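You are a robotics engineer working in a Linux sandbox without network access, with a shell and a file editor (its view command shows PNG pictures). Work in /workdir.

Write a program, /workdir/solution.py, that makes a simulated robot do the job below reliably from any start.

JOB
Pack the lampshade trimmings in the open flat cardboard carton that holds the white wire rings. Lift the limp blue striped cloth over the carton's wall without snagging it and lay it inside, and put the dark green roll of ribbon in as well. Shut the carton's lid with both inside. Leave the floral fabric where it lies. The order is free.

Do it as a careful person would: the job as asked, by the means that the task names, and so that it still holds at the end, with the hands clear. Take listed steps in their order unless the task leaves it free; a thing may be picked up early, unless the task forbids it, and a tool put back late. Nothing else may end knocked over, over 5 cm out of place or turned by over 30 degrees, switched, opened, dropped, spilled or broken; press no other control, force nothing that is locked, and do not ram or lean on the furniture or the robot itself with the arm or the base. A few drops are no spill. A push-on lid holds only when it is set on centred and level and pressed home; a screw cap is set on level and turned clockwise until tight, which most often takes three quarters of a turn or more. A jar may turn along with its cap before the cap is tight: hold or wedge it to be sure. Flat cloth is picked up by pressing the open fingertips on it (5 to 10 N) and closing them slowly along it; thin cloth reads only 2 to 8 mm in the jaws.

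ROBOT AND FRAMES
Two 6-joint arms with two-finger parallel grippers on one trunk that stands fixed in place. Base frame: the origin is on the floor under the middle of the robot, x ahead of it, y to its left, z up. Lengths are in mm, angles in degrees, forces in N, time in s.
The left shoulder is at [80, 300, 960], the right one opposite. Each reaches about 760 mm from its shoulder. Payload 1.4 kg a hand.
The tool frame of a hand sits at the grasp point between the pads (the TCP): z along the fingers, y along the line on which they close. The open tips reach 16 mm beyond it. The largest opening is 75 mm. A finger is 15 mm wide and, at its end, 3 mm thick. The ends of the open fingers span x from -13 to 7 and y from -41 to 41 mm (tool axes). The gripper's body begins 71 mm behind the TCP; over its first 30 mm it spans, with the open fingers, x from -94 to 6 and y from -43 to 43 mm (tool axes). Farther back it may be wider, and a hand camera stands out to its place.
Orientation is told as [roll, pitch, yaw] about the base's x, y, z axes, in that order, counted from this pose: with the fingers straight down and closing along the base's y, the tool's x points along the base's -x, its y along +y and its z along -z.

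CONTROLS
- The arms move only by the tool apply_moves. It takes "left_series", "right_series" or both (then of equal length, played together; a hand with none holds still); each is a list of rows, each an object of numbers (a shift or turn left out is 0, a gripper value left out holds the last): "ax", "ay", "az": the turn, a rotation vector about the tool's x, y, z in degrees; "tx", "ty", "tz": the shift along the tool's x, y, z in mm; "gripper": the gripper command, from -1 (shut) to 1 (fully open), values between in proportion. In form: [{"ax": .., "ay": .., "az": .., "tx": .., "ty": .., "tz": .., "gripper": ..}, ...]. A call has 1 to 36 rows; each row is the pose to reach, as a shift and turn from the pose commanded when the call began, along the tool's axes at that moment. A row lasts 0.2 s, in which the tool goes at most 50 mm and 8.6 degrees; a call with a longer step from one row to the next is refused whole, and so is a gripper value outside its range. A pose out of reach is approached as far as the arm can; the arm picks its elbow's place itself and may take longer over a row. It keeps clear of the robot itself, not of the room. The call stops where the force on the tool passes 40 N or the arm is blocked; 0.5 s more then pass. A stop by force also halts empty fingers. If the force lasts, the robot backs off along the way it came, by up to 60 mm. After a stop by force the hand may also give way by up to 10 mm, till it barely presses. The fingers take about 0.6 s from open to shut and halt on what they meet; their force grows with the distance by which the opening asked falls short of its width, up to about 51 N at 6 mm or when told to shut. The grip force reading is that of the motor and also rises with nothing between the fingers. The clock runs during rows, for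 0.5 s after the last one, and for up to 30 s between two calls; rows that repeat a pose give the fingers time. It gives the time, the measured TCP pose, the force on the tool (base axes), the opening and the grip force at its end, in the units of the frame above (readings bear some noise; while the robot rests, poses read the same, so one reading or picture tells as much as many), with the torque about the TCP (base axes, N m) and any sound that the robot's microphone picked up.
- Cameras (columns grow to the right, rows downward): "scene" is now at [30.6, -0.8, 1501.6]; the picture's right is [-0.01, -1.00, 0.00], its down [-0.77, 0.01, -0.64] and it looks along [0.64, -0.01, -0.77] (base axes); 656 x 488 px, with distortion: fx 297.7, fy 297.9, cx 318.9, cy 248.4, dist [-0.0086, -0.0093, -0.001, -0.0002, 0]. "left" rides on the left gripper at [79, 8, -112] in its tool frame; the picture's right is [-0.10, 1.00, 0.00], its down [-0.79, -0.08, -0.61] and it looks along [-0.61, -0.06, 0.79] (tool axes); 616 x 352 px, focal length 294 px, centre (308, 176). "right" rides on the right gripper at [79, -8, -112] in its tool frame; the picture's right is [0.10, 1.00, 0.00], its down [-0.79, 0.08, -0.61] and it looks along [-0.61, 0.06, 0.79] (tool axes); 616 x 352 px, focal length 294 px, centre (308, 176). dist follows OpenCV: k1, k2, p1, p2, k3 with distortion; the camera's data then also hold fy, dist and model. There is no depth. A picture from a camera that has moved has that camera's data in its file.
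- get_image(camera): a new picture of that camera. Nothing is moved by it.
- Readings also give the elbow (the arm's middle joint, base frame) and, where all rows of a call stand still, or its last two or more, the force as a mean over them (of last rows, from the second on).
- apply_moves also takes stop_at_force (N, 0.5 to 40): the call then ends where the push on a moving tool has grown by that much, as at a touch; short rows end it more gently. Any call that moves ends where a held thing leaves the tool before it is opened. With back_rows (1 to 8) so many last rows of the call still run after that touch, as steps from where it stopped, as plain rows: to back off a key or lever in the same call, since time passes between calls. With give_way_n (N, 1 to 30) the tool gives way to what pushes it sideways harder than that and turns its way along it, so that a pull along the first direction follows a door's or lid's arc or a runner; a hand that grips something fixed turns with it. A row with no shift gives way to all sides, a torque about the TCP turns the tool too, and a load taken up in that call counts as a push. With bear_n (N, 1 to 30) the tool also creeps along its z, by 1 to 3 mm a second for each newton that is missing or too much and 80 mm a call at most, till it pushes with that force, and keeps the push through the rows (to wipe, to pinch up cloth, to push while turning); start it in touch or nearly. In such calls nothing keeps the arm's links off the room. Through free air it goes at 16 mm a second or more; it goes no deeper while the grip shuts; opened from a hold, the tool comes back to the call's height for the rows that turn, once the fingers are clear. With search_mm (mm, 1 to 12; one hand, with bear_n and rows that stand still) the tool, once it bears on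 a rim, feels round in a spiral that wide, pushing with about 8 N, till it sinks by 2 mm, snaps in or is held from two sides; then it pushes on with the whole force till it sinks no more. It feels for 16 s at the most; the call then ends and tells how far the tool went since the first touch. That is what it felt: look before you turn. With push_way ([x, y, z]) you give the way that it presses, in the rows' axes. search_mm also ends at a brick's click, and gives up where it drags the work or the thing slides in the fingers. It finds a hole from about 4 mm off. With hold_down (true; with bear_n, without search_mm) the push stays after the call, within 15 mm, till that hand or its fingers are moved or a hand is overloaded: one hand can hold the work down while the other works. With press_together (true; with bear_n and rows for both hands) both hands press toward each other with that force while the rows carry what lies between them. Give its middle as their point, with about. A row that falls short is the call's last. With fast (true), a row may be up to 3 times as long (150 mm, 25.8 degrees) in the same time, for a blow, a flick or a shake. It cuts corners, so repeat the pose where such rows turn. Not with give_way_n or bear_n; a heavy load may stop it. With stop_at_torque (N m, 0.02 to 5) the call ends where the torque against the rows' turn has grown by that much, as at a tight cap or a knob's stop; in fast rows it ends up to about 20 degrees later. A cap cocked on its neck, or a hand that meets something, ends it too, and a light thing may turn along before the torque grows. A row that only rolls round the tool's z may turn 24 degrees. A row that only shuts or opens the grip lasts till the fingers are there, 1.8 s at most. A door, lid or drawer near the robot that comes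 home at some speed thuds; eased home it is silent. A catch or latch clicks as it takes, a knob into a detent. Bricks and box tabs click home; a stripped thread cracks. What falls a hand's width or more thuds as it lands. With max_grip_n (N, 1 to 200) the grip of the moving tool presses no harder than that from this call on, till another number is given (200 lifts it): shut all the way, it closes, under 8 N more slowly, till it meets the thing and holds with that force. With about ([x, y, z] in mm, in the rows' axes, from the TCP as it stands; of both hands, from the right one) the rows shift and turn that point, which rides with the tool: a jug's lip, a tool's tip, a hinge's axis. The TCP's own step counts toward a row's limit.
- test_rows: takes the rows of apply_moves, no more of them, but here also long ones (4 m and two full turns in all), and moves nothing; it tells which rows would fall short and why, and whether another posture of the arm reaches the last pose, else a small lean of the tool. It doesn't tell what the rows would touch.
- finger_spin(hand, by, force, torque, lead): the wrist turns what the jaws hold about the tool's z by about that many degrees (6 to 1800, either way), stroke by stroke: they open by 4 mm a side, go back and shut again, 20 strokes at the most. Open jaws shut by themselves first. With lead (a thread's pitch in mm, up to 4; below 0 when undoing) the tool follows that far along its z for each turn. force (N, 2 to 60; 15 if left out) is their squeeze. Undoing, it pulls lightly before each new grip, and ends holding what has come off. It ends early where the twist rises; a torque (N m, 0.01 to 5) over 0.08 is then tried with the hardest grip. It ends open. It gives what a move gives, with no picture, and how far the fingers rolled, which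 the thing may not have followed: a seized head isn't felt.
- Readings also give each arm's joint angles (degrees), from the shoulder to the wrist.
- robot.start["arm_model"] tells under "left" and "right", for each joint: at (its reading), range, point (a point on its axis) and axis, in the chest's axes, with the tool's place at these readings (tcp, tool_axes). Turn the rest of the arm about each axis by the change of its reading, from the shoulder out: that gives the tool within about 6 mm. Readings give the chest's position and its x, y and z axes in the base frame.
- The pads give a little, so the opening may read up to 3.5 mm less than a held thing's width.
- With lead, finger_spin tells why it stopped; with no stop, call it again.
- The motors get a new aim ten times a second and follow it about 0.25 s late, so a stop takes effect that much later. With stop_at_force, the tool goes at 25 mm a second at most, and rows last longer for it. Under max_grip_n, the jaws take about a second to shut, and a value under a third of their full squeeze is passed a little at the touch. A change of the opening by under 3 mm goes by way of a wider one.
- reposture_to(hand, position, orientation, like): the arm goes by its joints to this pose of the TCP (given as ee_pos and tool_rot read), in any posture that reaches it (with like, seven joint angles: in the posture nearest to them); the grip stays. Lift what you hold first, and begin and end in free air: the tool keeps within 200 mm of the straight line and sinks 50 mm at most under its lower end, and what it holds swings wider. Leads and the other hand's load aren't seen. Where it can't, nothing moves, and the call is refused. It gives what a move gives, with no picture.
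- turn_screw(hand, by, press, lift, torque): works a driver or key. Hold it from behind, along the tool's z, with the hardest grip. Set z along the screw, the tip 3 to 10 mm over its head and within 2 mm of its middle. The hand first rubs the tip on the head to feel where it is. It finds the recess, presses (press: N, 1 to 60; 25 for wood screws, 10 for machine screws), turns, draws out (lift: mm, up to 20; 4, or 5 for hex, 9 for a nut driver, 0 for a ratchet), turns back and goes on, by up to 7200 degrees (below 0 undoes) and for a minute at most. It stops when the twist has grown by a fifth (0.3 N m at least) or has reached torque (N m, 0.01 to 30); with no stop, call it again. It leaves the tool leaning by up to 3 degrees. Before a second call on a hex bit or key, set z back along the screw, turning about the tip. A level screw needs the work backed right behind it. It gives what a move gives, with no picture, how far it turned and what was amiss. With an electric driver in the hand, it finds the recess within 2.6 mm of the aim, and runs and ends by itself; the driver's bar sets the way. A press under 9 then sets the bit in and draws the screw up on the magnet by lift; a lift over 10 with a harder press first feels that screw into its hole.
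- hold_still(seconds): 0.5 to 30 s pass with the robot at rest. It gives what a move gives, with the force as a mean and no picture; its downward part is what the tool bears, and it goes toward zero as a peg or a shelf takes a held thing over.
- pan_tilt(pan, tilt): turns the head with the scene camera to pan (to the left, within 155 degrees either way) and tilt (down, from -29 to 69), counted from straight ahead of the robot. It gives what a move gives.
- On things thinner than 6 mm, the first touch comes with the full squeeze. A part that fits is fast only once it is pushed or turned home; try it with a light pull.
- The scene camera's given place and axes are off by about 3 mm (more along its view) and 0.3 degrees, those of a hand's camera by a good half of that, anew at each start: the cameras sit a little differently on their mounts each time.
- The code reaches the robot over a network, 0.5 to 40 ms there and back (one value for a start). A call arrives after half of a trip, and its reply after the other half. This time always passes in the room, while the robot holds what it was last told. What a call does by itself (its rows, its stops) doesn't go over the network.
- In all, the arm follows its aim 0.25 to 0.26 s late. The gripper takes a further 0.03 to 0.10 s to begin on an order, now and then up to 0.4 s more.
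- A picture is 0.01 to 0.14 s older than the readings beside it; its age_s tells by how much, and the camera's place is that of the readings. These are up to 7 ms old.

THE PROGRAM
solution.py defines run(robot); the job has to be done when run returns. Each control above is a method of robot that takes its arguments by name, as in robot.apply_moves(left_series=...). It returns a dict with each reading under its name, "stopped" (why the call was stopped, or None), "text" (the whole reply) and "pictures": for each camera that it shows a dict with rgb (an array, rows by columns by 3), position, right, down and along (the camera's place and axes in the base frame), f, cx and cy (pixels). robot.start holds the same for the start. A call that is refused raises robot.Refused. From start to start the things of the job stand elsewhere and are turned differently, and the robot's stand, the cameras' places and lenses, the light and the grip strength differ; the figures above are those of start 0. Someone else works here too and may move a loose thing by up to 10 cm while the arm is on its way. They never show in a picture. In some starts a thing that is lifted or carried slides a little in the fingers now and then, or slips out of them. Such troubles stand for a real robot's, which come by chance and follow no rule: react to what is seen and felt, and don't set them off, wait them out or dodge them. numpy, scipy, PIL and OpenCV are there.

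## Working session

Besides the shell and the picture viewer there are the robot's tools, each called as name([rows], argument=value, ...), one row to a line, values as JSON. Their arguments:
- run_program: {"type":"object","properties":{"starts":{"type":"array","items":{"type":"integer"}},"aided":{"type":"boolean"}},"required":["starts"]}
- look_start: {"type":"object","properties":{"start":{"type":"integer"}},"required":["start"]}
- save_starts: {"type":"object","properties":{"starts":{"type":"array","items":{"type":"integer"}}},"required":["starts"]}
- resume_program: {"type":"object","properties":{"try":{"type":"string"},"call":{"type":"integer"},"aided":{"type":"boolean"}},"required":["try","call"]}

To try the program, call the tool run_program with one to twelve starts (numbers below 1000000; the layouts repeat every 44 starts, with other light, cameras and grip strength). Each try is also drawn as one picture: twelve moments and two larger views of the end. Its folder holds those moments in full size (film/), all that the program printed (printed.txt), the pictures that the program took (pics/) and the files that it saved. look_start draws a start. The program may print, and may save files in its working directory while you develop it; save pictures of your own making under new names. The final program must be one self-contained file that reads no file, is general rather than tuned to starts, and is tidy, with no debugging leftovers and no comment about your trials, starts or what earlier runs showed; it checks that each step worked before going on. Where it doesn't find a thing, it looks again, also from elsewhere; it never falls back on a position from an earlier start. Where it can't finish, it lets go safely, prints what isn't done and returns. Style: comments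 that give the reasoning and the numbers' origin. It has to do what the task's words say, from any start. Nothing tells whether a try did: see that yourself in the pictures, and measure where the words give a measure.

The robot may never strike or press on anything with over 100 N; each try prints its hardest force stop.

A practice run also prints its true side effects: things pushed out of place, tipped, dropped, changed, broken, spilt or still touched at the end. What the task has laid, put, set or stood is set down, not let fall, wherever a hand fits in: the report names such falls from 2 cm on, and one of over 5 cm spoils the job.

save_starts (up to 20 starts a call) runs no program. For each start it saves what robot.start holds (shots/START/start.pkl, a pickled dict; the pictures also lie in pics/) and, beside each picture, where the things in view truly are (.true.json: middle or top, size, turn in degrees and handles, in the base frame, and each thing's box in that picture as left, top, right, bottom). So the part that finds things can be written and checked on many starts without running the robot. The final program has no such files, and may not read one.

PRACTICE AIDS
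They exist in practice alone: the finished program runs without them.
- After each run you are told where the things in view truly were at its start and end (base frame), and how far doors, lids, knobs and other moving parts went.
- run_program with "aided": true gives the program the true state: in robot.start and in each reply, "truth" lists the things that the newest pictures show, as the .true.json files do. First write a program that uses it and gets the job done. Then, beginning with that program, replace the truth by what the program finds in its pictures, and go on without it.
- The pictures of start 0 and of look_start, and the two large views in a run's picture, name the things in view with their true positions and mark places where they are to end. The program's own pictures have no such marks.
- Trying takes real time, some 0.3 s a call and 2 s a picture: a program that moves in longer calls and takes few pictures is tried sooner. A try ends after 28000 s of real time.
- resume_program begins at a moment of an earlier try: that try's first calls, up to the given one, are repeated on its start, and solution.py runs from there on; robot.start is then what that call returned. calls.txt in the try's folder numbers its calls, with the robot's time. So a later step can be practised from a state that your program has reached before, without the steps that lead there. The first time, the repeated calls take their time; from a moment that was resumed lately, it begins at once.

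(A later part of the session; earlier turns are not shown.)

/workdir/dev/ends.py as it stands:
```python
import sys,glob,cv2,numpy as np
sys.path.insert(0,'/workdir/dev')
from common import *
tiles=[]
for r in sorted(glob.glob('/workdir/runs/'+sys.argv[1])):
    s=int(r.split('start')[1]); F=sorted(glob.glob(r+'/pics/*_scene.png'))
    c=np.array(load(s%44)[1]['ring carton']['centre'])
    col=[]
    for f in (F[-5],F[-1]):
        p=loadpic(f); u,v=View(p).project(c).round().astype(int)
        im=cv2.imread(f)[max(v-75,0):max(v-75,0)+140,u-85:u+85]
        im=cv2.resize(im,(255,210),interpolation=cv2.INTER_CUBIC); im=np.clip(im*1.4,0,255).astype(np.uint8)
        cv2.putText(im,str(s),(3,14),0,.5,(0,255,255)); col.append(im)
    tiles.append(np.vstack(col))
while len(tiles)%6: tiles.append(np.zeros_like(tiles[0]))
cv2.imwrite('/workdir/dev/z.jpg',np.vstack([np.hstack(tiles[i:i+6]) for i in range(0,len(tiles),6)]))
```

View /workdir/dev/z.jpg

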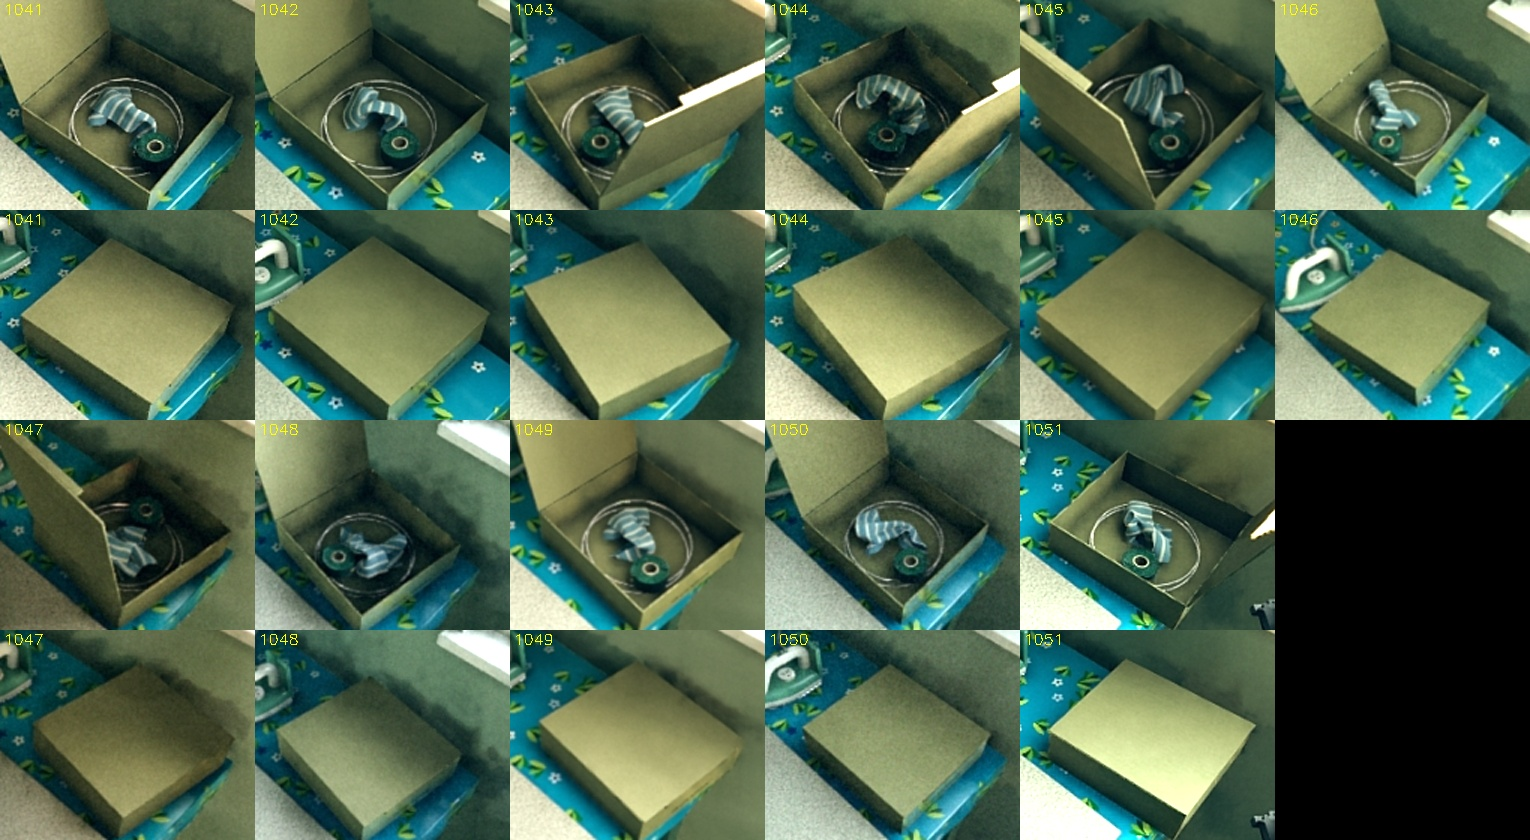

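run_program(starts=[1052,1053,1054,1055,1056,1057,1058,1059,1060,1061,1062])

```text
start 1052: the program ran to its end; ended at 172 s after 87 calls; force stops 0; side effects: none; picture: runs/028_start1052/film.png
truly, at the start (base frame, mm): ribbon roll middle [274.0, 178.0, 786.0], turned -30.0 degrees; ring carton middle [584.0, -62.0, 798.0], turned -38.0 degrees; striped rag middle [483.0, 275.0, 788.0], its own corners [[428.0, 257.0, 773.0], [434.0, 231.0, 798.0], [543.0, 187.0, 782.0], [440.0, 287.0, 782.0]], 27% lying open; ring carton lid middle [690.0, 74.0, 972.0], turned to 105.1 degrees (shut 0.0, open 120.0); wool pressing mat middle [346.0, 417.0, 766.0], turned -45.0 degrees; iron rest middle [566.0, 439.0, 779.0], turned 135.0 degrees; floral fabric piece middle [250.0, 458.0, 773.0], its own corners [[28.0, 482.0, 772.0], [278.0, 257.0, 772.0], [451.0, 427.0, 780.0], [203.0, 652.0, 772.0]], 100% lying open; wire ring middle [578.0, -60.0, 765.0], turned 142.0 degrees; iron dial middle [770.0, 262.0, 807.0], turned to 0.0 degrees (shut 0.0, open 240.0); wire ring middle [593.0, -65.0, 768.0], turned -176.0 degrees; craft iron middle [759.0, 275.0, 817.0], turned 132.0 degrees
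truly, at the end (base frame, mm): ring carton middle [564.0, -42.0, 798.0], turned -38.0 degrees; striped rag middle [591.0, -32.0, 784.0], its own corners [[670.0, -6.0, 781.0], [576.0, 28.0, 764.0], [543.0, -65.0, 766.0], [611.0, 20.0, 771.0]], 26% lying open; ring carton lid middle [561.0, -46.0, 838.0], turned to -0.0 degrees (shut 0.0, open 120.0); floral fabric piece middle [250.0, 458.0, 773.0], its own corners [[28.0, 482.0, 772.0], [278.0, 257.0, 772.0], [452.0, 427.0, 780.0], [203.0, 652.0, 772.0]], 100% lying open; wool pressing mat middle [346.0, 417.0, 766.0], turned -45.0 degrees; iron rest middle [566.0, 439.0, 779.0], turned 135.0 degrees
truly, parts that move: ring carton lid turns from 0 (shut) to 120 (open) degrees: 105.1 at the start, 0 to 105.3 on the way, -0 at the end; iron dial turns from 0 (shut) to 240 (open) degrees: 0 at the start, 0 to 0 on the way, 0 at the end; small spray bottle trigger turns from 0 (shut) to 20 (open) degrees: -0 at the start, -0 to -0 on the way, -0 at the end
The roll and the cloth are in the carton, and its lid is shut.

start 1053: the program ran to its end; ended at 345 s after 178 calls; force stops 0; side effects: fabric piece was pushed out of place; picture: runs/028_start1053/film.png
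truly, at the start (base frame, mm): ribbon roll middle [398.0, 9.0, 786.0], turned -41.0 degrees; ring carton middle [606.0, -80.0, 798.0], turned -41.0 degrees; striped rag middle [483.0, 204.0, 788.0], its own corners [[428.0, 187.0, 773.0], [434.0, 160.0, 798.0], [543.0, 116.0, 782.0], [440.0, 216.0, 782.0]], 27% lying open; ring carton lid middle [719.0, 50.0, 972.0], turned to 105.1 degrees (shut 0.0, open 120.0); wool pressing mat middle [346.0, 347.0, 766.0], turned -45.0 degrees; floral fabric piece middle [250.0, 387.0, 773.0], its own corners [[28.0, 411.0, 772.0], [278.0, 186.0, 772.0], [451.0, 357.0, 780.0], [203.0, 581.0, 772.0]], 100% lying open; iron rest middle [566.0, 368.0, 779.0], turned 135.0 degrees; wire ring middle [600.0, -78.0, 765.0], turned 139.0 degrees; wire ring middle [615.0, -83.0, 768.0], turned -179.0 degrees; iron dial middle [771.0, 191.0, 807.0], turned to 0.0 degrees (shut 0.0, open 240.0); craft iron middle [760.0, 204.0, 817.0], turned 132.0 degrees; small spray bottle trigger middle [672.0, 614.0, 940.0], turned to -0.0 degrees (shut 0.0, open 20.0); small spray bottle middle [700.0, 601.0, 872.0], turned -25.0 degrees
truly, at the end (base frame, mm): ring carton middle [606.0, -80.0, 798.0], turned -41.0 degrees; striped rag middle [629.0, -95.0, 792.0], its own corners [[644.0, 0.0, 775.0], [650.0, -82.0, 803.0], [577.0, -124.0, 809.0], [658.0, -98.0, 767.0]], 33% lying open; ring carton lid middle [603.0, -84.0, 838.0], turned to -0.0 degrees (shut 0.0, open 120.0); wool pressing mat middle [346.0, 346.0, 766.0], turned -45.0 degrees; iron rest middle [566.0, 368.0, 779.0], turned 135.0 degrees; small spray bottle trigger middle [672.0, 614.0, 940.0], turned to -0.0 degrees (shut 0.0, open 20.0)
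truly, parts that move: ring carton lid turns from 0 (shut) to 120 (open) degrees: 105.1 at the start, -0 to 105.2 on the way, -0 at the end; iron dial turns from 0 (shut) to 240 (open) degrees: 0 at the start, 0 to 0 on the way, 0 at the end; small spray bottle trigger turns from 0 (shut) to 20 (open) degrees: -0 at the start, -0 to -0 on the way, -0 at the end
Trying again: no hand can bring the striped cloth to the carton
Trying again: the striped cloth is no longer where it was
Trying again: the striped cloth is no longer where it was
Trying again: the striped cloth is no longer where it was
Trying again: the striped cloth is no longer where it was
Trying again: the striped cloth is no longer where it was
The roll and the cloth are in the carton, and its lid is shut.

start 1054: the program ran to its end; ended at 163 s after 88 calls; force stops 0; side effects: none; picture: runs/028_start1054/film.png
truly, at the start (base frame, mm): ribbon roll middle [293.0, 91.0, 786.0], turned -145.0 degrees; ring carton middle [552.0, -85.0, 798.0], turned -45.0 degrees; striped rag middle [448.0, 169.0, 788.0], its own corners [[392.0, 151.0, 773.0], [399.0, 125.0, 798.0], [507.0, 81.0, 782.0], [405.0, 181.0, 782.0]], 27% lying open; ring carton lid middle [674.0, 37.0, 972.0], turned to 105.0 degrees (shut 0.0, open 120.0); wool pressing mat middle [311.0, 311.0, 766.0], turned -45.0 degrees; iron rest middle [530.0, 332.0, 779.0], turned 135.0 degrees; floral fabric piece middle [215.0, 352.0, 773.0], its own corners [[-8.0, 376.0, 772.0], [243.0, 150.0, 772.0], [416.0, 321.0, 780.0], [168.0, 546.0, 772.0]], 100% lying open; wire ring middle [546.0, -82.0, 765.0], turned 135.0 degrees; wire ring middle [557.0, -87.0, 768.0], turned 175.0 degrees; iron dial middle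 [734.0, 156.0, 807.0], turned to 0.0 degrees (shut 0.0, open 240.0); small spray bottle middle [665.0, 566.0, 872.0], turned -25.0 degrees; craft iron middle [723.0, 169.0, 817.0], turned 132.0 degrees
truly, at the end (base frame, mm): ribbon roll middle [490.0, -116.0, 781.0], turned -168.0 degrees; ring carton middle [552.0, -86.0, 798.0], turned -45.0 degrees; striped rag middle [578.0, -52.0, 785.0], its own corners [[628.0, -35.0, 764.0], [576.0, 14.0, 770.0], [556.0, -75.0, 764.0], [553.0, -6.0, 764.0]], 21% lying open; ring carton lid middle [549.0, -90.0, 838.0], turned to -0.0 degrees (shut 0.0, open 120.0); floral fabric piece middle [215.0, 352.0, 773.0], its own corners [[-8.0, 376.0, 772.0], [243.0, 150.0, 772.0], [416.0, 321.0, 780.0], [168.0, 546.0, 772.0]], 100% lying open; wool pressing mat middle [311.0, 311.0, 766.0], turned -45.0 degrees; iron rest middle [530.0, 332.0, 779.0], turned 135.0 degrees; small spray bottle trigger middle [637.0, 579.0, 940.0], turned to -0.0 degrees (shut 0.0, open 20.0); wire ring middle [547.0, -83.0, 765.0], turned 135.0 degrees; wire ring middle [558.0, -88.0, 768.0], turned 175.0 degrees; small spray bottle middle [665.0, 566.0, 872.0], turned -25.0 degrees
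truly, parts that move: ring carton lid turns from 0 (shut) to 120 (open) degrees: 105 at the start, -0 to 105.1 on the way, -0 at the end; iron dial turns from 0 (shut) to 240 (open) degrees: 0 at the start, 0 to 0 on the way, 0 at the end; small spray bottle trigger turns from 0 (shut) to 20 (open) degrees: -0 at the start, -0 to -0 on the way, -0 at the end
The roll and the cloth are in the carton, and its lid is shut.

start 1055: the program ran to its end; ended at 155 s after 85 calls; force stops 0; side effects: none; picture: runs/028_start1055/film.png
truly, at the start (base frame, mm): ribbon roll middle [320.0, 132.0, 786.0], turned -86.0 degrees; ring carton middle [629.0, -52.0, 798.0], turned 137.0 degrees; striped rag middle [483.0, 204.0, 788.0], its own corners [[428.0, 187.0, 773.0], [434.0, 160.0, 798.0], [543.0, 116.0, 782.0], [440.0, 216.0, 782.0]], 27% lying open; ring carton lid middle [511.0, -178.0, 972.0], turned to 105.1 degrees (shut 0.0, open 120.0); wool pressing mat middle [346.0, 347.0, 766.0], turned -45.0 degrees; floral fabric piece middle [250.0, 387.0, 773.0], its own corners [[28.0, 411.0, 772.0], [278.0, 186.0, 772.0], [451.0, 357.0, 780.0], [203.0, 581.0, 772.0]], 100% lying open; iron rest middle [566.0, 368.0, 779.0], turned 135.0 degrees; wire ring middle [620.0, -48.0, 768.0], turned -1.0 degrees; wire ring middle [634.0, -54.0, 765.0], turned -43.0 degrees; iron dial middle [769.0, 192.0, 807.0], turned to 0.0 degrees (shut 0.0, open 240.0); craft iron middle [758.0, 204.0, 817.0], turned 132.0 degrees; small spray bottle trigger middle [672.0, 614.0, 940.0], turned to -0.0 degrees (shut 0.0, open 20.0); small spray bottle middle [700.0, 601.0, 872.0], turned -25.0 degrees
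truly, at the end (base frame, mm): ring carton middle [628.0, -51.0, 798.0], turned 137.0 degrees; striped rag middle [637.0, -63.0, 785.0], its own corners [[682.0, -35.0, 764.0], [624.0, -9.0, 781.0], [571.0, -78.0, 766.0], [647.0, -10.0, 795.0]], 21% lying open; ring carton lid middle [632.0, -48.0, 838.0], turned to -0.0 degrees (shut 0.0, open 120.0); floral fabric piece middle [250.0, 387.0, 773.0], its own corners [[28.0, 411.0, 772.0], [278.0, 186.0, 772.0], [451.0, 357.0, 780.0], [203.0, 581.0, 772.0]], 100% lying open; wool pressing mat middle [346.0, 347.0, 766.0], turned -45.0 degrees; iron rest middle [566.0, 368.0, 779.0], turned 135.0 degrees; stiffener bottle middle [-1.0, 694.0, 844.0], turned -70.0 degrees
truly, parts that move: ring carton lid turns from 0 (shut) to 120 (open) degrees: 105.1 at the start, -0 to 105.4 on the way, -0 at the end; iron dial turns from 0 (shut) to 240 (open) degrees: 0 at the start, 0 to 0 on the way, 0 at the end; small spray bottle trigger turns from 0 (shut) to 20 (open) degrees: -0 at the start, -0 to -0 on the way, -0 at the end
The roll and the cloth are in the carton, and its lid is shut.

start 1056: the program ran to its end; ended at 166 s after 88 calls; force stops 0; side effects: none; picture: runs/028_start1056/film.png
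truly, at the start (base frame, mm): ribbon roll middle [307.0, 75.0, 786.0], turned 175.0 degrees; ring carton middle [542.0, -28.0, 798.0], turned 125.0 degrees; striped rag middle [377.0, 240.0, 788.0], its own corners [[322.0, 222.0, 773.0], [328.0, 196.0, 798.0], [437.0, 151.0, 782.0], [334.0, 251.0, 782.0]], 27% lying open; ring carton lid middle [400.0, -128.0, 972.0], turned to 105.1 degrees (shut 0.0, open 120.0); iron rest middle [460.0, 403.0, 779.0], turned 135.0 degrees; wool pressing mat middle [240.0, 382.0, 766.0], turned -45.0 degrees; iron dial middle [664.0, 226.0, 807.0], turned to 0.0 degrees (shut 0.0, open 240.0); craft iron middle [653.0, 239.0, 817.0], turned 132.0 degrees; floral fabric piece middle [144.0, 422.0, 773.0], its own corners [[-78.0, 447.0, 772.0], [172.0, 221.0, 772.0], [345.0, 392.0, 780.0], [97.0, 617.0, 772.0]], 100% lying open; wire ring middle [534.0, -23.0, 768.0], turned -13.0 degrees; wire ring middle [547.0, -32.0, 765.0], turned -55.0 degrees; small spray bottle middle [594.0, 636.0, 872.0], turned -25.0 degrees
truly, at the end (base frame, mm): ring carton middle [530.0, -17.0, 798.0], turned 124.0 degrees; striped rag middle [527.0, -31.0, 784.0], its own corners [[575.0, -36.0, 764.0], [465.0, 7.0, 764.0], [457.0, -85.0, 774.0], [525.0, 12.0, 784.0]], 28% lying open; ring carton lid middle [534.0, -14.0, 838.0], turned to -0.0 degrees (shut 0.0, open 120.0); wool pressing mat middle [240.0, 382.0, 766.0], turned -45.0 degrees; floral fabric piece middle [144.0, 422.0, 773.0], its own corners [[-78.0, 447.0, 772.0], [172.0, 221.0, 772.0], [345.0, 392.0, 780.0], [97.0, 617.0, 772.0]], 100% lying open; iron rest middle [460.0, 403.0, 779.0], turned 135.0 degrees; small spray bottle trigger middle [566.0, 649.0, 940.0],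 turned to -0.0 degrees (shut 0.0, open 20.0); small spray bottle middle [594.0, 636.0, 872.0], turned -25.0 degrees
truly, parts that move: ring carton lid turns from 0 (shut) to 120 (open) degrees: 105.1 at the start, -0 to 105.5 on the way, -0 at the end; iron dial turns from 0 (shut) to 240 (open) degrees: 0 at the start, 0 to 0 on the way, 0 at the end; small spray bottle trigger turns from 0 (shut) to 20 (open) degrees: -0 at the start, -0 to -0 on the way, -0 at the end
The roll and the cloth are in the carton, and its lid is shut.

start 1057: the program ran to its end; ended at 161 s after 80 calls; force stops 0; side effects: none; picture: runs/028_start1057/film.png
truly, at the start (base frame, mm): ribbon roll middle [233.0, 122.0, 786.0], turned -103.0 degrees; ring carton middle [544.0, -36.0, 798.0], turned -43.0 degrees; striped rag middle [413.0, 204.0, 788.0], its own corners [[357.0, 187.0, 773.0], [363.0, 160.0, 798.0], [472.0, 116.0, 782.0], [369.0, 216.0, 782.0]], 27% lying open; ring carton lid middle [661.0, 91.0, 972.0], turned to 105.1 degrees (shut 0.0, open 120.0); iron rest middle [495.0, 368.0, 779.0], turned 135.0 degrees; wool pressing mat middle [276.0, 347.0, 766.0], turned -45.0 degrees; floral fabric piece middle [180.0, 387.0, 773.0], its own corners [[-43.0, 411.0, 772.0], [207.0, 186.0, 772.0], [381.0, 357.0, 780.0], [133.0, 581.0, 772.0]], 100% lying open; iron dial middle [699.0, 192.0, 807.0], turned to 0.0 degrees (shut 0.0, open 240.0); craft iron middle [688.0, 204.0, 817.0], turned 132.0 degrees; wire ring middle [538.0, -34.0, 765.0], turned 137.0 degrees; wire ring middle [552.0, -40.0, 768.0], turned 179.0 degrees; small spray bottle middle [629.0, 601.0, 872.0], turned -25.0 degrees
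truly, at the end (base frame, mm): ribbon roll middle [511.0, -106.0, 782.0], turned 15.0 degrees; ring carton middle [544.0, -36.0, 798.0], turned -43.0 degrees; striped rag middle [558.0, -30.0, 783.0], its own corners [[541.0, 45.0, 764.0], [503.0, -6.0, 766.0], [543.0, -140.0, 771.0], [503.0, -2.0, 791.0]], 26% lying open; ring carton lid middle [540.0, -40.0, 838.0], turned to -0.0 degrees (shut 0.0, open 120.0); floral fabric piece middle [180.0, 387.0, 773.0], its own corners [[-43.0, 411.0, 772.0], [208.0, 186.0, 772.0], [381.0, 357.0, 780.0], [133.0, 581.0, 772.0]], 100% lying open; wool pressing mat middle [276.0, 347.0, 766.0], turned -45.0 degrees; iron rest middle [495.0, 368.0, 779.0], turned 135.0 degrees; small spray bottle trigger middle [602.0, 614.0, 940.0], turned to -0.0 degrees (shut 0.0, open 20.0); small spray bottle middle [629.0, 601.0, 872.0], turned -25.0 degrees
truly, parts that move: ring carton lid turns from 0 (shut) to 120 (open) degrees: 105.1 at the start, -0 to 105.2 on the way, -0 at the end; iron dial turns from 0 (shut) to 240 (open) degrees: 0 at the start, 0 to 0 on the way, 0 at the end; small spray bottle trigger turns from 0 (shut) to 20 (open) degrees: -0 at the start, -0 to -0 on the way, -0 at the end
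The roll and the cloth are in the carton, and its lid is shut.

start 1058: the program ran to its end; ended at 156 s after 86 calls; force stops 0; side effects: none; picture: runs/028_start1058/film.png
truly, at the start (base frame, mm): ribbon roll middle [223.0, 127.0, 786.0], turned 126.0 degrees; ring carton middle [556.0, -25.0, 798.0], turned 142.0 degrees; striped rag middle [413.0, 204.0, 788.0], its own corners [[357.0, 187.0, 773.0], [364.0, 160.0, 798.0], [472.0, 116.0, 782.0], [369.0, 216.0, 782.0]], 27% lying open; ring carton lid middle [451.0, -161.0, 972.0], turned to 105.1 degrees (shut 0.0, open 120.0); iron rest middle [495.0, 368.0, 779.0], turned 135.0 degrees; wool pressing mat middle [276.0, 347.0, 766.0], turned -45.0 degrees; floral fabric piece middle [180.0, 387.0, 773.0], its own corners [[-43.0, 411.0, 772.0], [207.0, 186.0, 772.0], [381.0, 357.0, 780.0], [133.0, 581.0, 772.0]], 100% lying open; iron dial middle [699.0, 192.0, 807.0], turned to 0.0 degrees (shut 0.0, open 240.0); craft iron middle [688.0, 204.0, 817.0], turned 132.0 degrees; wire ring middle [548.0, -22.0, 768.0], turned 4.0 degrees; small spray bottle middle [629.0, 601.0, 872.0], turned -25.0 degrees; wire ring middle [563.0, -27.0, 765.0], turned -38.0 degrees
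truly, at the end (base frame, mm): ribbon roll middle [602.0, 6.0, 777.0], turned 13.0 degrees; ring carton middle [556.0, -25.0, 798.0], turned 142.0 degrees; striped rag middle [535.0, -47.0, 780.0], its own corners [[512.0, 2.0, 764.0], [483.0, -14.0, 778.0], [472.0, -125.0, 782.0], [504.0, -2.0, 782.0]], 24% lying open; ring carton lid middle [559.0, -21.0, 838.0], turned to -0.0 degrees (shut 0.0, open 120.0); floral fabric piece middle [180.0, 387.0, 773.0], its own corners [[-43.0, 411.0, 772.0], [208.0, 186.0, 772.0], [381.0, 357.0, 780.0], [133.0, 581.0, 772.0]], 100% lying open; wool pressing mat middle [276.0, 347.0, 766.0], turned -45.0 degrees; iron rest middle [495.0, 368.0, 779.0], turned 135.0 degrees; small spray bottle trigger middle [602.0, 614.0, 940.0], turned to -0.0 degrees (shut 0.0, open 20.0); small spray bottle middle [629.0, 601.0, 872.0], turned -25.0 degrees; stiffener bottle middle [-72.0, 694.0, 844.0], turned -70.0 degrees
truly, parts that move: ring carton lid turns from 0 (shut) to 120 (open) degrees: 105.1 at the start, -0 to 105.2 on the way, -0 at the end; iron dial turns from 0 (shut) to 240 (open) degrees: 0 at the start, 0 to 0 on the way, 0 at the end; small spray bottle trigger turns from 0 (shut) to 20 (open) degrees: -0 at the start, -0 to -0 on the way, -0 at the end
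The roll and the cloth are in the carton, and its lid is shut.

start 1059: the program ran to its end; ended at 154 s after 86 calls; force stops 0; side effects: none; picture: runs/028_start1059/film.png
truly, at the start (base frame, mm): ribbon roll middle [327.0, 64.0, 786.0], turned -153.0 degrees; ring carton middle [516.0, -49.0, 798.0], turned -45.0 degrees; striped rag middle [413.0, 204.0, 788.0], its own corners [[357.0, 187.0, 773.0], [363.0, 160.0, 798.0], [472.0, 116.0, 782.0], [369.0, 216.0, 782.0]], 27% lying open; ring carton lid middle [638.0, 73.0, 972.0], turned to 105.0 degrees (shut 0.0, open 120.0); iron rest middle [495.0, 368.0, 779.0], turned 135.0 degrees; wool pressing mat middle [276.0, 347.0, 766.0], turned -45.0 degrees; floral fabric piece middle [180.0, 387.0, 773.0], its own corners [[-43.0, 411.0, 772.0], [207.0, 186.0, 772.0], [381.0, 357.0, 780.0], [133.0, 581.0, 772.0]], 100% lying open; iron dial middle [699.0, 192.0, 807.0], turned to 0.0 degrees (shut 0.0, open 240.0); craft iron middle [688.0, 204.0, 817.0], turned 132.0 degrees; wire ring middle [511.0, -47.0, 765.0], turned 135.0 degrees; wire ring middle [522.0, -52.0, 768.0], turned 175.0 degrees; small spray bottle middle [629.0, 601.0, 872.0], turned -25.0 degrees
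truly, at the end (base frame, mm): ribbon roll middle [444.0, -82.0, 783.0], turned 161.0 degrees; ring carton middle [517.0, -50.0, 798.0], turned -45.0 degrees; striped rag middle [524.0, -34.0, 781.0], its own corners [[525.0, 37.0, 764.0], [475.0, 10.0, 764.0], [511.0, -112.0, 765.0], [471.0, 12.0, 765.0]], 26% lying open; ring carton lid middle [513.0, -54.0, 838.0], turned to -0.0 degrees (shut 0.0, open 120.0); floral fabric piece middle [180.0, 387.0, 773.0], its own corners [[-43.0, 411.0, 772.0], [208.0, 186.0, 772.0], [381.0, 357.0, 780.0], [133.0, 581.0, 772.0]], 100% lying open; wool pressing mat middle [276.0, 347.0, 766.0], turned -45.0 degrees; iron rest middle [495.0, 368.0, 779.0], turned 135.0 degrees; small spray bottle trigger middle [602.0, 614.0, 940.0], turned to -0.0 degrees (shut 0.0, open 20.0); small spray bottle middle [629.0, 601.0, 872.0], turned -25.0 degrees; wire ring middle [511.0, -48.0, 765.0], turned 135.0 degrees; wire ring middle [522.0, -53.0, 768.0], turned 175.0 degrees
truly, parts that move: ring carton lid turns from 0 (shut) to 120 (open) degrees: 105 at the start, -0 to 105.1 on the way, -0 at the end; iron dial turns from 0 (shut) to 240 (open) degrees: 0 at the start, 0 to 0 on the way, 0 at the end; small spray bottle trigger turns from 0 (shut) to 20 (open) degrees: -0 at the start, -0 to -0 on the way, -0 at the end
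The roll and the cloth are in the carton, and its lid is shut.

start 1060: the program ran to its end; ended at 170 s after 87 calls; force stops 0; side effects: none; picture: runs/028_start1060/film.png
truly, at the start (base frame, mm): ribbon roll middle [269.0, 154.0, 786.0], turned -34.0 degrees; ring carton middle [624.0, 49.0, 798.0], turned 44.0 degrees; striped rag middle [448.0, 240.0, 788.0], its own corners [[392.0, 222.0, 773.0], [399.0, 195.0, 798.0], [507.0, 151.0, 782.0], [405.0, 251.0, 782.0]], 27% lying open; ring carton lid middle [504.0, 173.0, 972.0], turned to 105.1 degrees (shut 0.0, open 120.0); wool pressing mat middle [311.0, 382.0, 766.0], turned -45.0 degrees; iron rest middle [530.0, 403.0, 779.0], turned 135.0 degrees; floral fabric piece middle [215.0, 422.0, 773.0], its own corners [[-8.0, 447.0, 772.0], [243.0, 221.0, 772.0], [416.0, 392.0, 780.0], [168.0, 617.0, 772.0]], 100% lying open; iron dial middle [734.0, 227.0, 807.0], turned to 0.0 degrees (shut 0.0, open 240.0); wire ring middle [628.0, 57.0, 768.0], turned -94.0 degrees; wire ring middle [622.0, 43.0, 765.0], turned -136.0 degrees; craft iron middle [723.0, 240.0, 817.0], turned 132.0 degrees; small spray bottle trigger middle [637.0, 649.0, 940.0], turned to -0.0 degrees (shut 0.0, open 20.0); small spray bottle middle [665.0, 636.0, 872.0], turned -25.0 degrees
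truly, at the end (base frame, mm): ring carton middle [624.0, 49.0, 798.0], turned 44.0 degrees; striped rag middle [615.0, 7.0, 784.0], its own corners [[579.0, -16.0, 764.0], [652.0, -50.0, 772.0], [676.0, 82.0, 764.0], [612.0, -38.0, 772.0]], 24% lying open; ring carton lid middle [628.0, 45.0, 838.0], turned to -0.0 degrees (shut 0.0, open 120.0); floral fabric piece middle [215.0, 422.0, 773.0], its own corners [[-8.0, 447.0, 772.0], [243.0, 221.0, 772.0], [416.0, 392.0, 780.0], [168.0, 617.0, 772.0]], 100% lying open; wool pressing mat middle [311.0, 382.0, 766.0], turned -45.0 degrees; iron rest middle [530.0, 403.0, 779.0], turned 135.0 degrees; small spray bottle trigger middle [637.0, 649.0, 940.0], turned to -0.0 degrees (shut 0.0, open 20.0); stiffener bottle middle [-37.0, 730.0, 844.0], turned -70.0 degrees
truly, parts that move: ring carton lid turns from 0 (shut) to 120 (open) degrees: 105.1 at the start, -0 to 105.1 on the way, -0 at the end; iron dial turns from 0 (shut) to 240 (open) degrees: 0 at the start, 0 to 0 on the way, 0 at the end; small spray bottle trigger turns from 0 (shut) to 20 (open) degrees: -0 at the start, -0 to -0 on the way, -0 at the end
The roll and the cloth are in the carton, and its lid is shut.

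start 1061: the program ran to its end; ended at 178 s after 93 calls; force stops 0; side effects: none; picture: runs/028_start1061/film.png
truly, at the start (base frame, mm): ribbon roll middle [338.0, 117.0, 786.0], turned 57.0 degrees; ring carton middle [605.0, -100.0, 798.0], turned 133.0 degrees; striped rag middle [483.0, 204.0, 788.0], its own corners [[428.0, 187.0, 773.0], [434.0, 160.0, 798.0], [543.0, 116.0, 782.0], [440.0, 216.0, 782.0]], 27% lying open; ring carton lid middle [480.0, -219.0, 972.0], turned to 105.1 degrees (shut 0.0, open 120.0); wool pressing mat middle [346.0, 347.0, 766.0], turned -45.0 degrees; floral fabric piece middle [250.0, 387.0, 773.0], its own corners [[28.0, 411.0, 772.0], [278.0, 186.0, 772.0], [451.0, 357.0, 780.0], [203.0, 581.0, 772.0]], 100% lying open; iron rest middle [566.0, 368.0, 779.0], turned 135.0 degrees; wire ring middle [597.0, -96.0, 768.0], turned -5.0 degrees; wire ring middle [611.0, -103.0, 765.0], turned -47.0 degrees; iron dial middle [769.0, 192.0, 807.0], turned to 0.0 degrees (shut 0.0, open 240.0); craft iron middle [758.0, 204.0, 817.0], turned 132.0 degrees; small spray bottle trigger middle [672.0, 614.0, 940.0], turned to -0.0 degrees (shut 0.0, open 20.0); small spray bottle middle [700.0, 601.0, 872.0], turned -25.0 degrees
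truly, at the end (base frame, mm): ribbon roll middle [553.0, -62.0, 777.0], turned 49.0 degrees; ring carton middle [590.0, -83.0, 798.0], turned 135.0 degrees; striped rag middle [640.0, -67.0, 781.0], its own corners [[715.0, -23.0, 764.0], [628.0, -18.0, 764.0], [579.0, -98.0, 764.0], [651.0, -1.0, 772.0]], 26% lying open; ring carton lid middle [593.0, -80.0, 838.0], turned to -0.0 degrees (shut 0.0, open 120.0); floral fabric piece middle [250.0, 387.0, 773.0], its own corners [[28.0, 411.0, 772.0], [278.0, 186.0, 772.0], [451.0, 357.0, 780.0], [203.0, 581.0, 772.0]], 100% lying open; wool pressing mat middle [346.0, 347.0, 766.0], turned -45.0 degrees; iron rest middle [566.0, 368.0, 779.0], turned 135.0 degrees
truly, parts that move: ring carton lid turns from 0 (shut) to 120 (open) degrees: 105.1 at the start, -0 to 106.1 on the way, -0 at the end; iron dial turns from 0 (shut) to 240 (open) degrees: 0 at the start, 0 to 0 on the way, 0 at the end; small spray bottle trigger turns from 0 (shut) to 20 (open) degrees: -0 at the start, -0 to -0 on the way, -0 at the end
The roll and the cloth are in the carton, and its lid is shut.

start 1062: the program ran to its end; ended at 20 s after 24 calls; force stops 0; side effects: none; picture: runs/028_start1062/film.png
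truly, at the start (base frame, mm): ribbon roll middle [349.0, 209.0, 786.0], turned -173.0 degrees; ring carton middle [657.0, 112.0, 798.0], turned 128.0 degrees; striped rag middle [483.0, 346.0, 788.0], its own corners [[428.0, 328.0, 773.0], [434.0, 301.0, 798.0], [543.0, 257.0, 782.0], [440.0, 358.0, 782.0]], 27% lying open; ring carton lid middle [521.0, 6.0, 972.0], turned to 105.1 degrees (shut 0.0, open 120.0); wool pressing mat middle [346.0, 488.0, 766.0], turned -45.0 degrees; iron rest middle [566.0, 509.0, 779.0], turned 135.0 degrees; floral fabric piece middle [250.0, 528.0, 773.0], its own corners [[28.0, 553.0, 772.0], [278.0, 327.0, 772.0], [451.0, 498.0, 780.0], [203.0, 723.0, 772.0]], 100% lying open; wire ring middle [649.0, 117.0, 768.0], turned -10.0 degrees; wire ring middle [662.0, 109.0, 765.0], turned -52.0 degrees; iron dial middle [770.0, 334.0, 807.0], turned to 0.0 degrees (shut 0.0, open 240.0); craft iron middle [758.0, 346.0, 817.0], turned 132.0 degrees
truly, at the end (base frame, mm): ribbon roll middle [349.0, 209.0, 786.0], turned -173.0 degrees; ring carton middle [657.0, 112.0, 798.0], turned 128.0 degrees; striped rag middle [483.0, 346.0, 788.0], its own corners [[428.0, 328.0, 773.0], [434.0, 301.0, 798.0], [543.0, 257.0, 782.0], [440.0, 358.0, 782.0]], 27% lying open; ring carton lid middle [521.0, 6.0, 972.0], turned to 105.1 degrees (shut 0.0, open 120.0); floral fabric piece middle [250.0, 528.0, 773.0], its own corners [[28.0, 553.0, 772.0], [278.0, 327.0, 772.0], [451.0, 498.0, 780.0], [203.0, 723.0, 772.0]], 100% lying open; wool pressing mat middle [346.0, 488.0, 766.0], turned -45.0 degrees; iron rest middle [566.0, 509.0, 779.0], turned 135.0 degrees
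truly, parts that move: ring carton lid turns from 0 (shut) to 120 (open) degrees: 105.1 at the start, 105.1 to 105.1 on the way, 105.1 at the end; iron dial turns from 0 (shut) to 240 (open) degrees: 0 at the start, 0 to 0 on the way, 0 at the end
Trying again: the carton is not in sight
Trying again: the carton is not in sight
Trying again: the carton is not in sight
Trying again: the carton is not in sight
Trying again: the carton is not in sight
Trying again: the carton is not in sight
Trying again: the carton is not in sight
Trying again: the carton is not in sight
Trying again: the carton is not in sight
Trying again: the carton is not in sight
Not done: find the carton, put the ribbon roll in, lay the striped cloth in, make room for the lid, shut the lid
```

```bash
cd /workdir && python3 dev/ends.py '028*'
```

```text
(no output)
```

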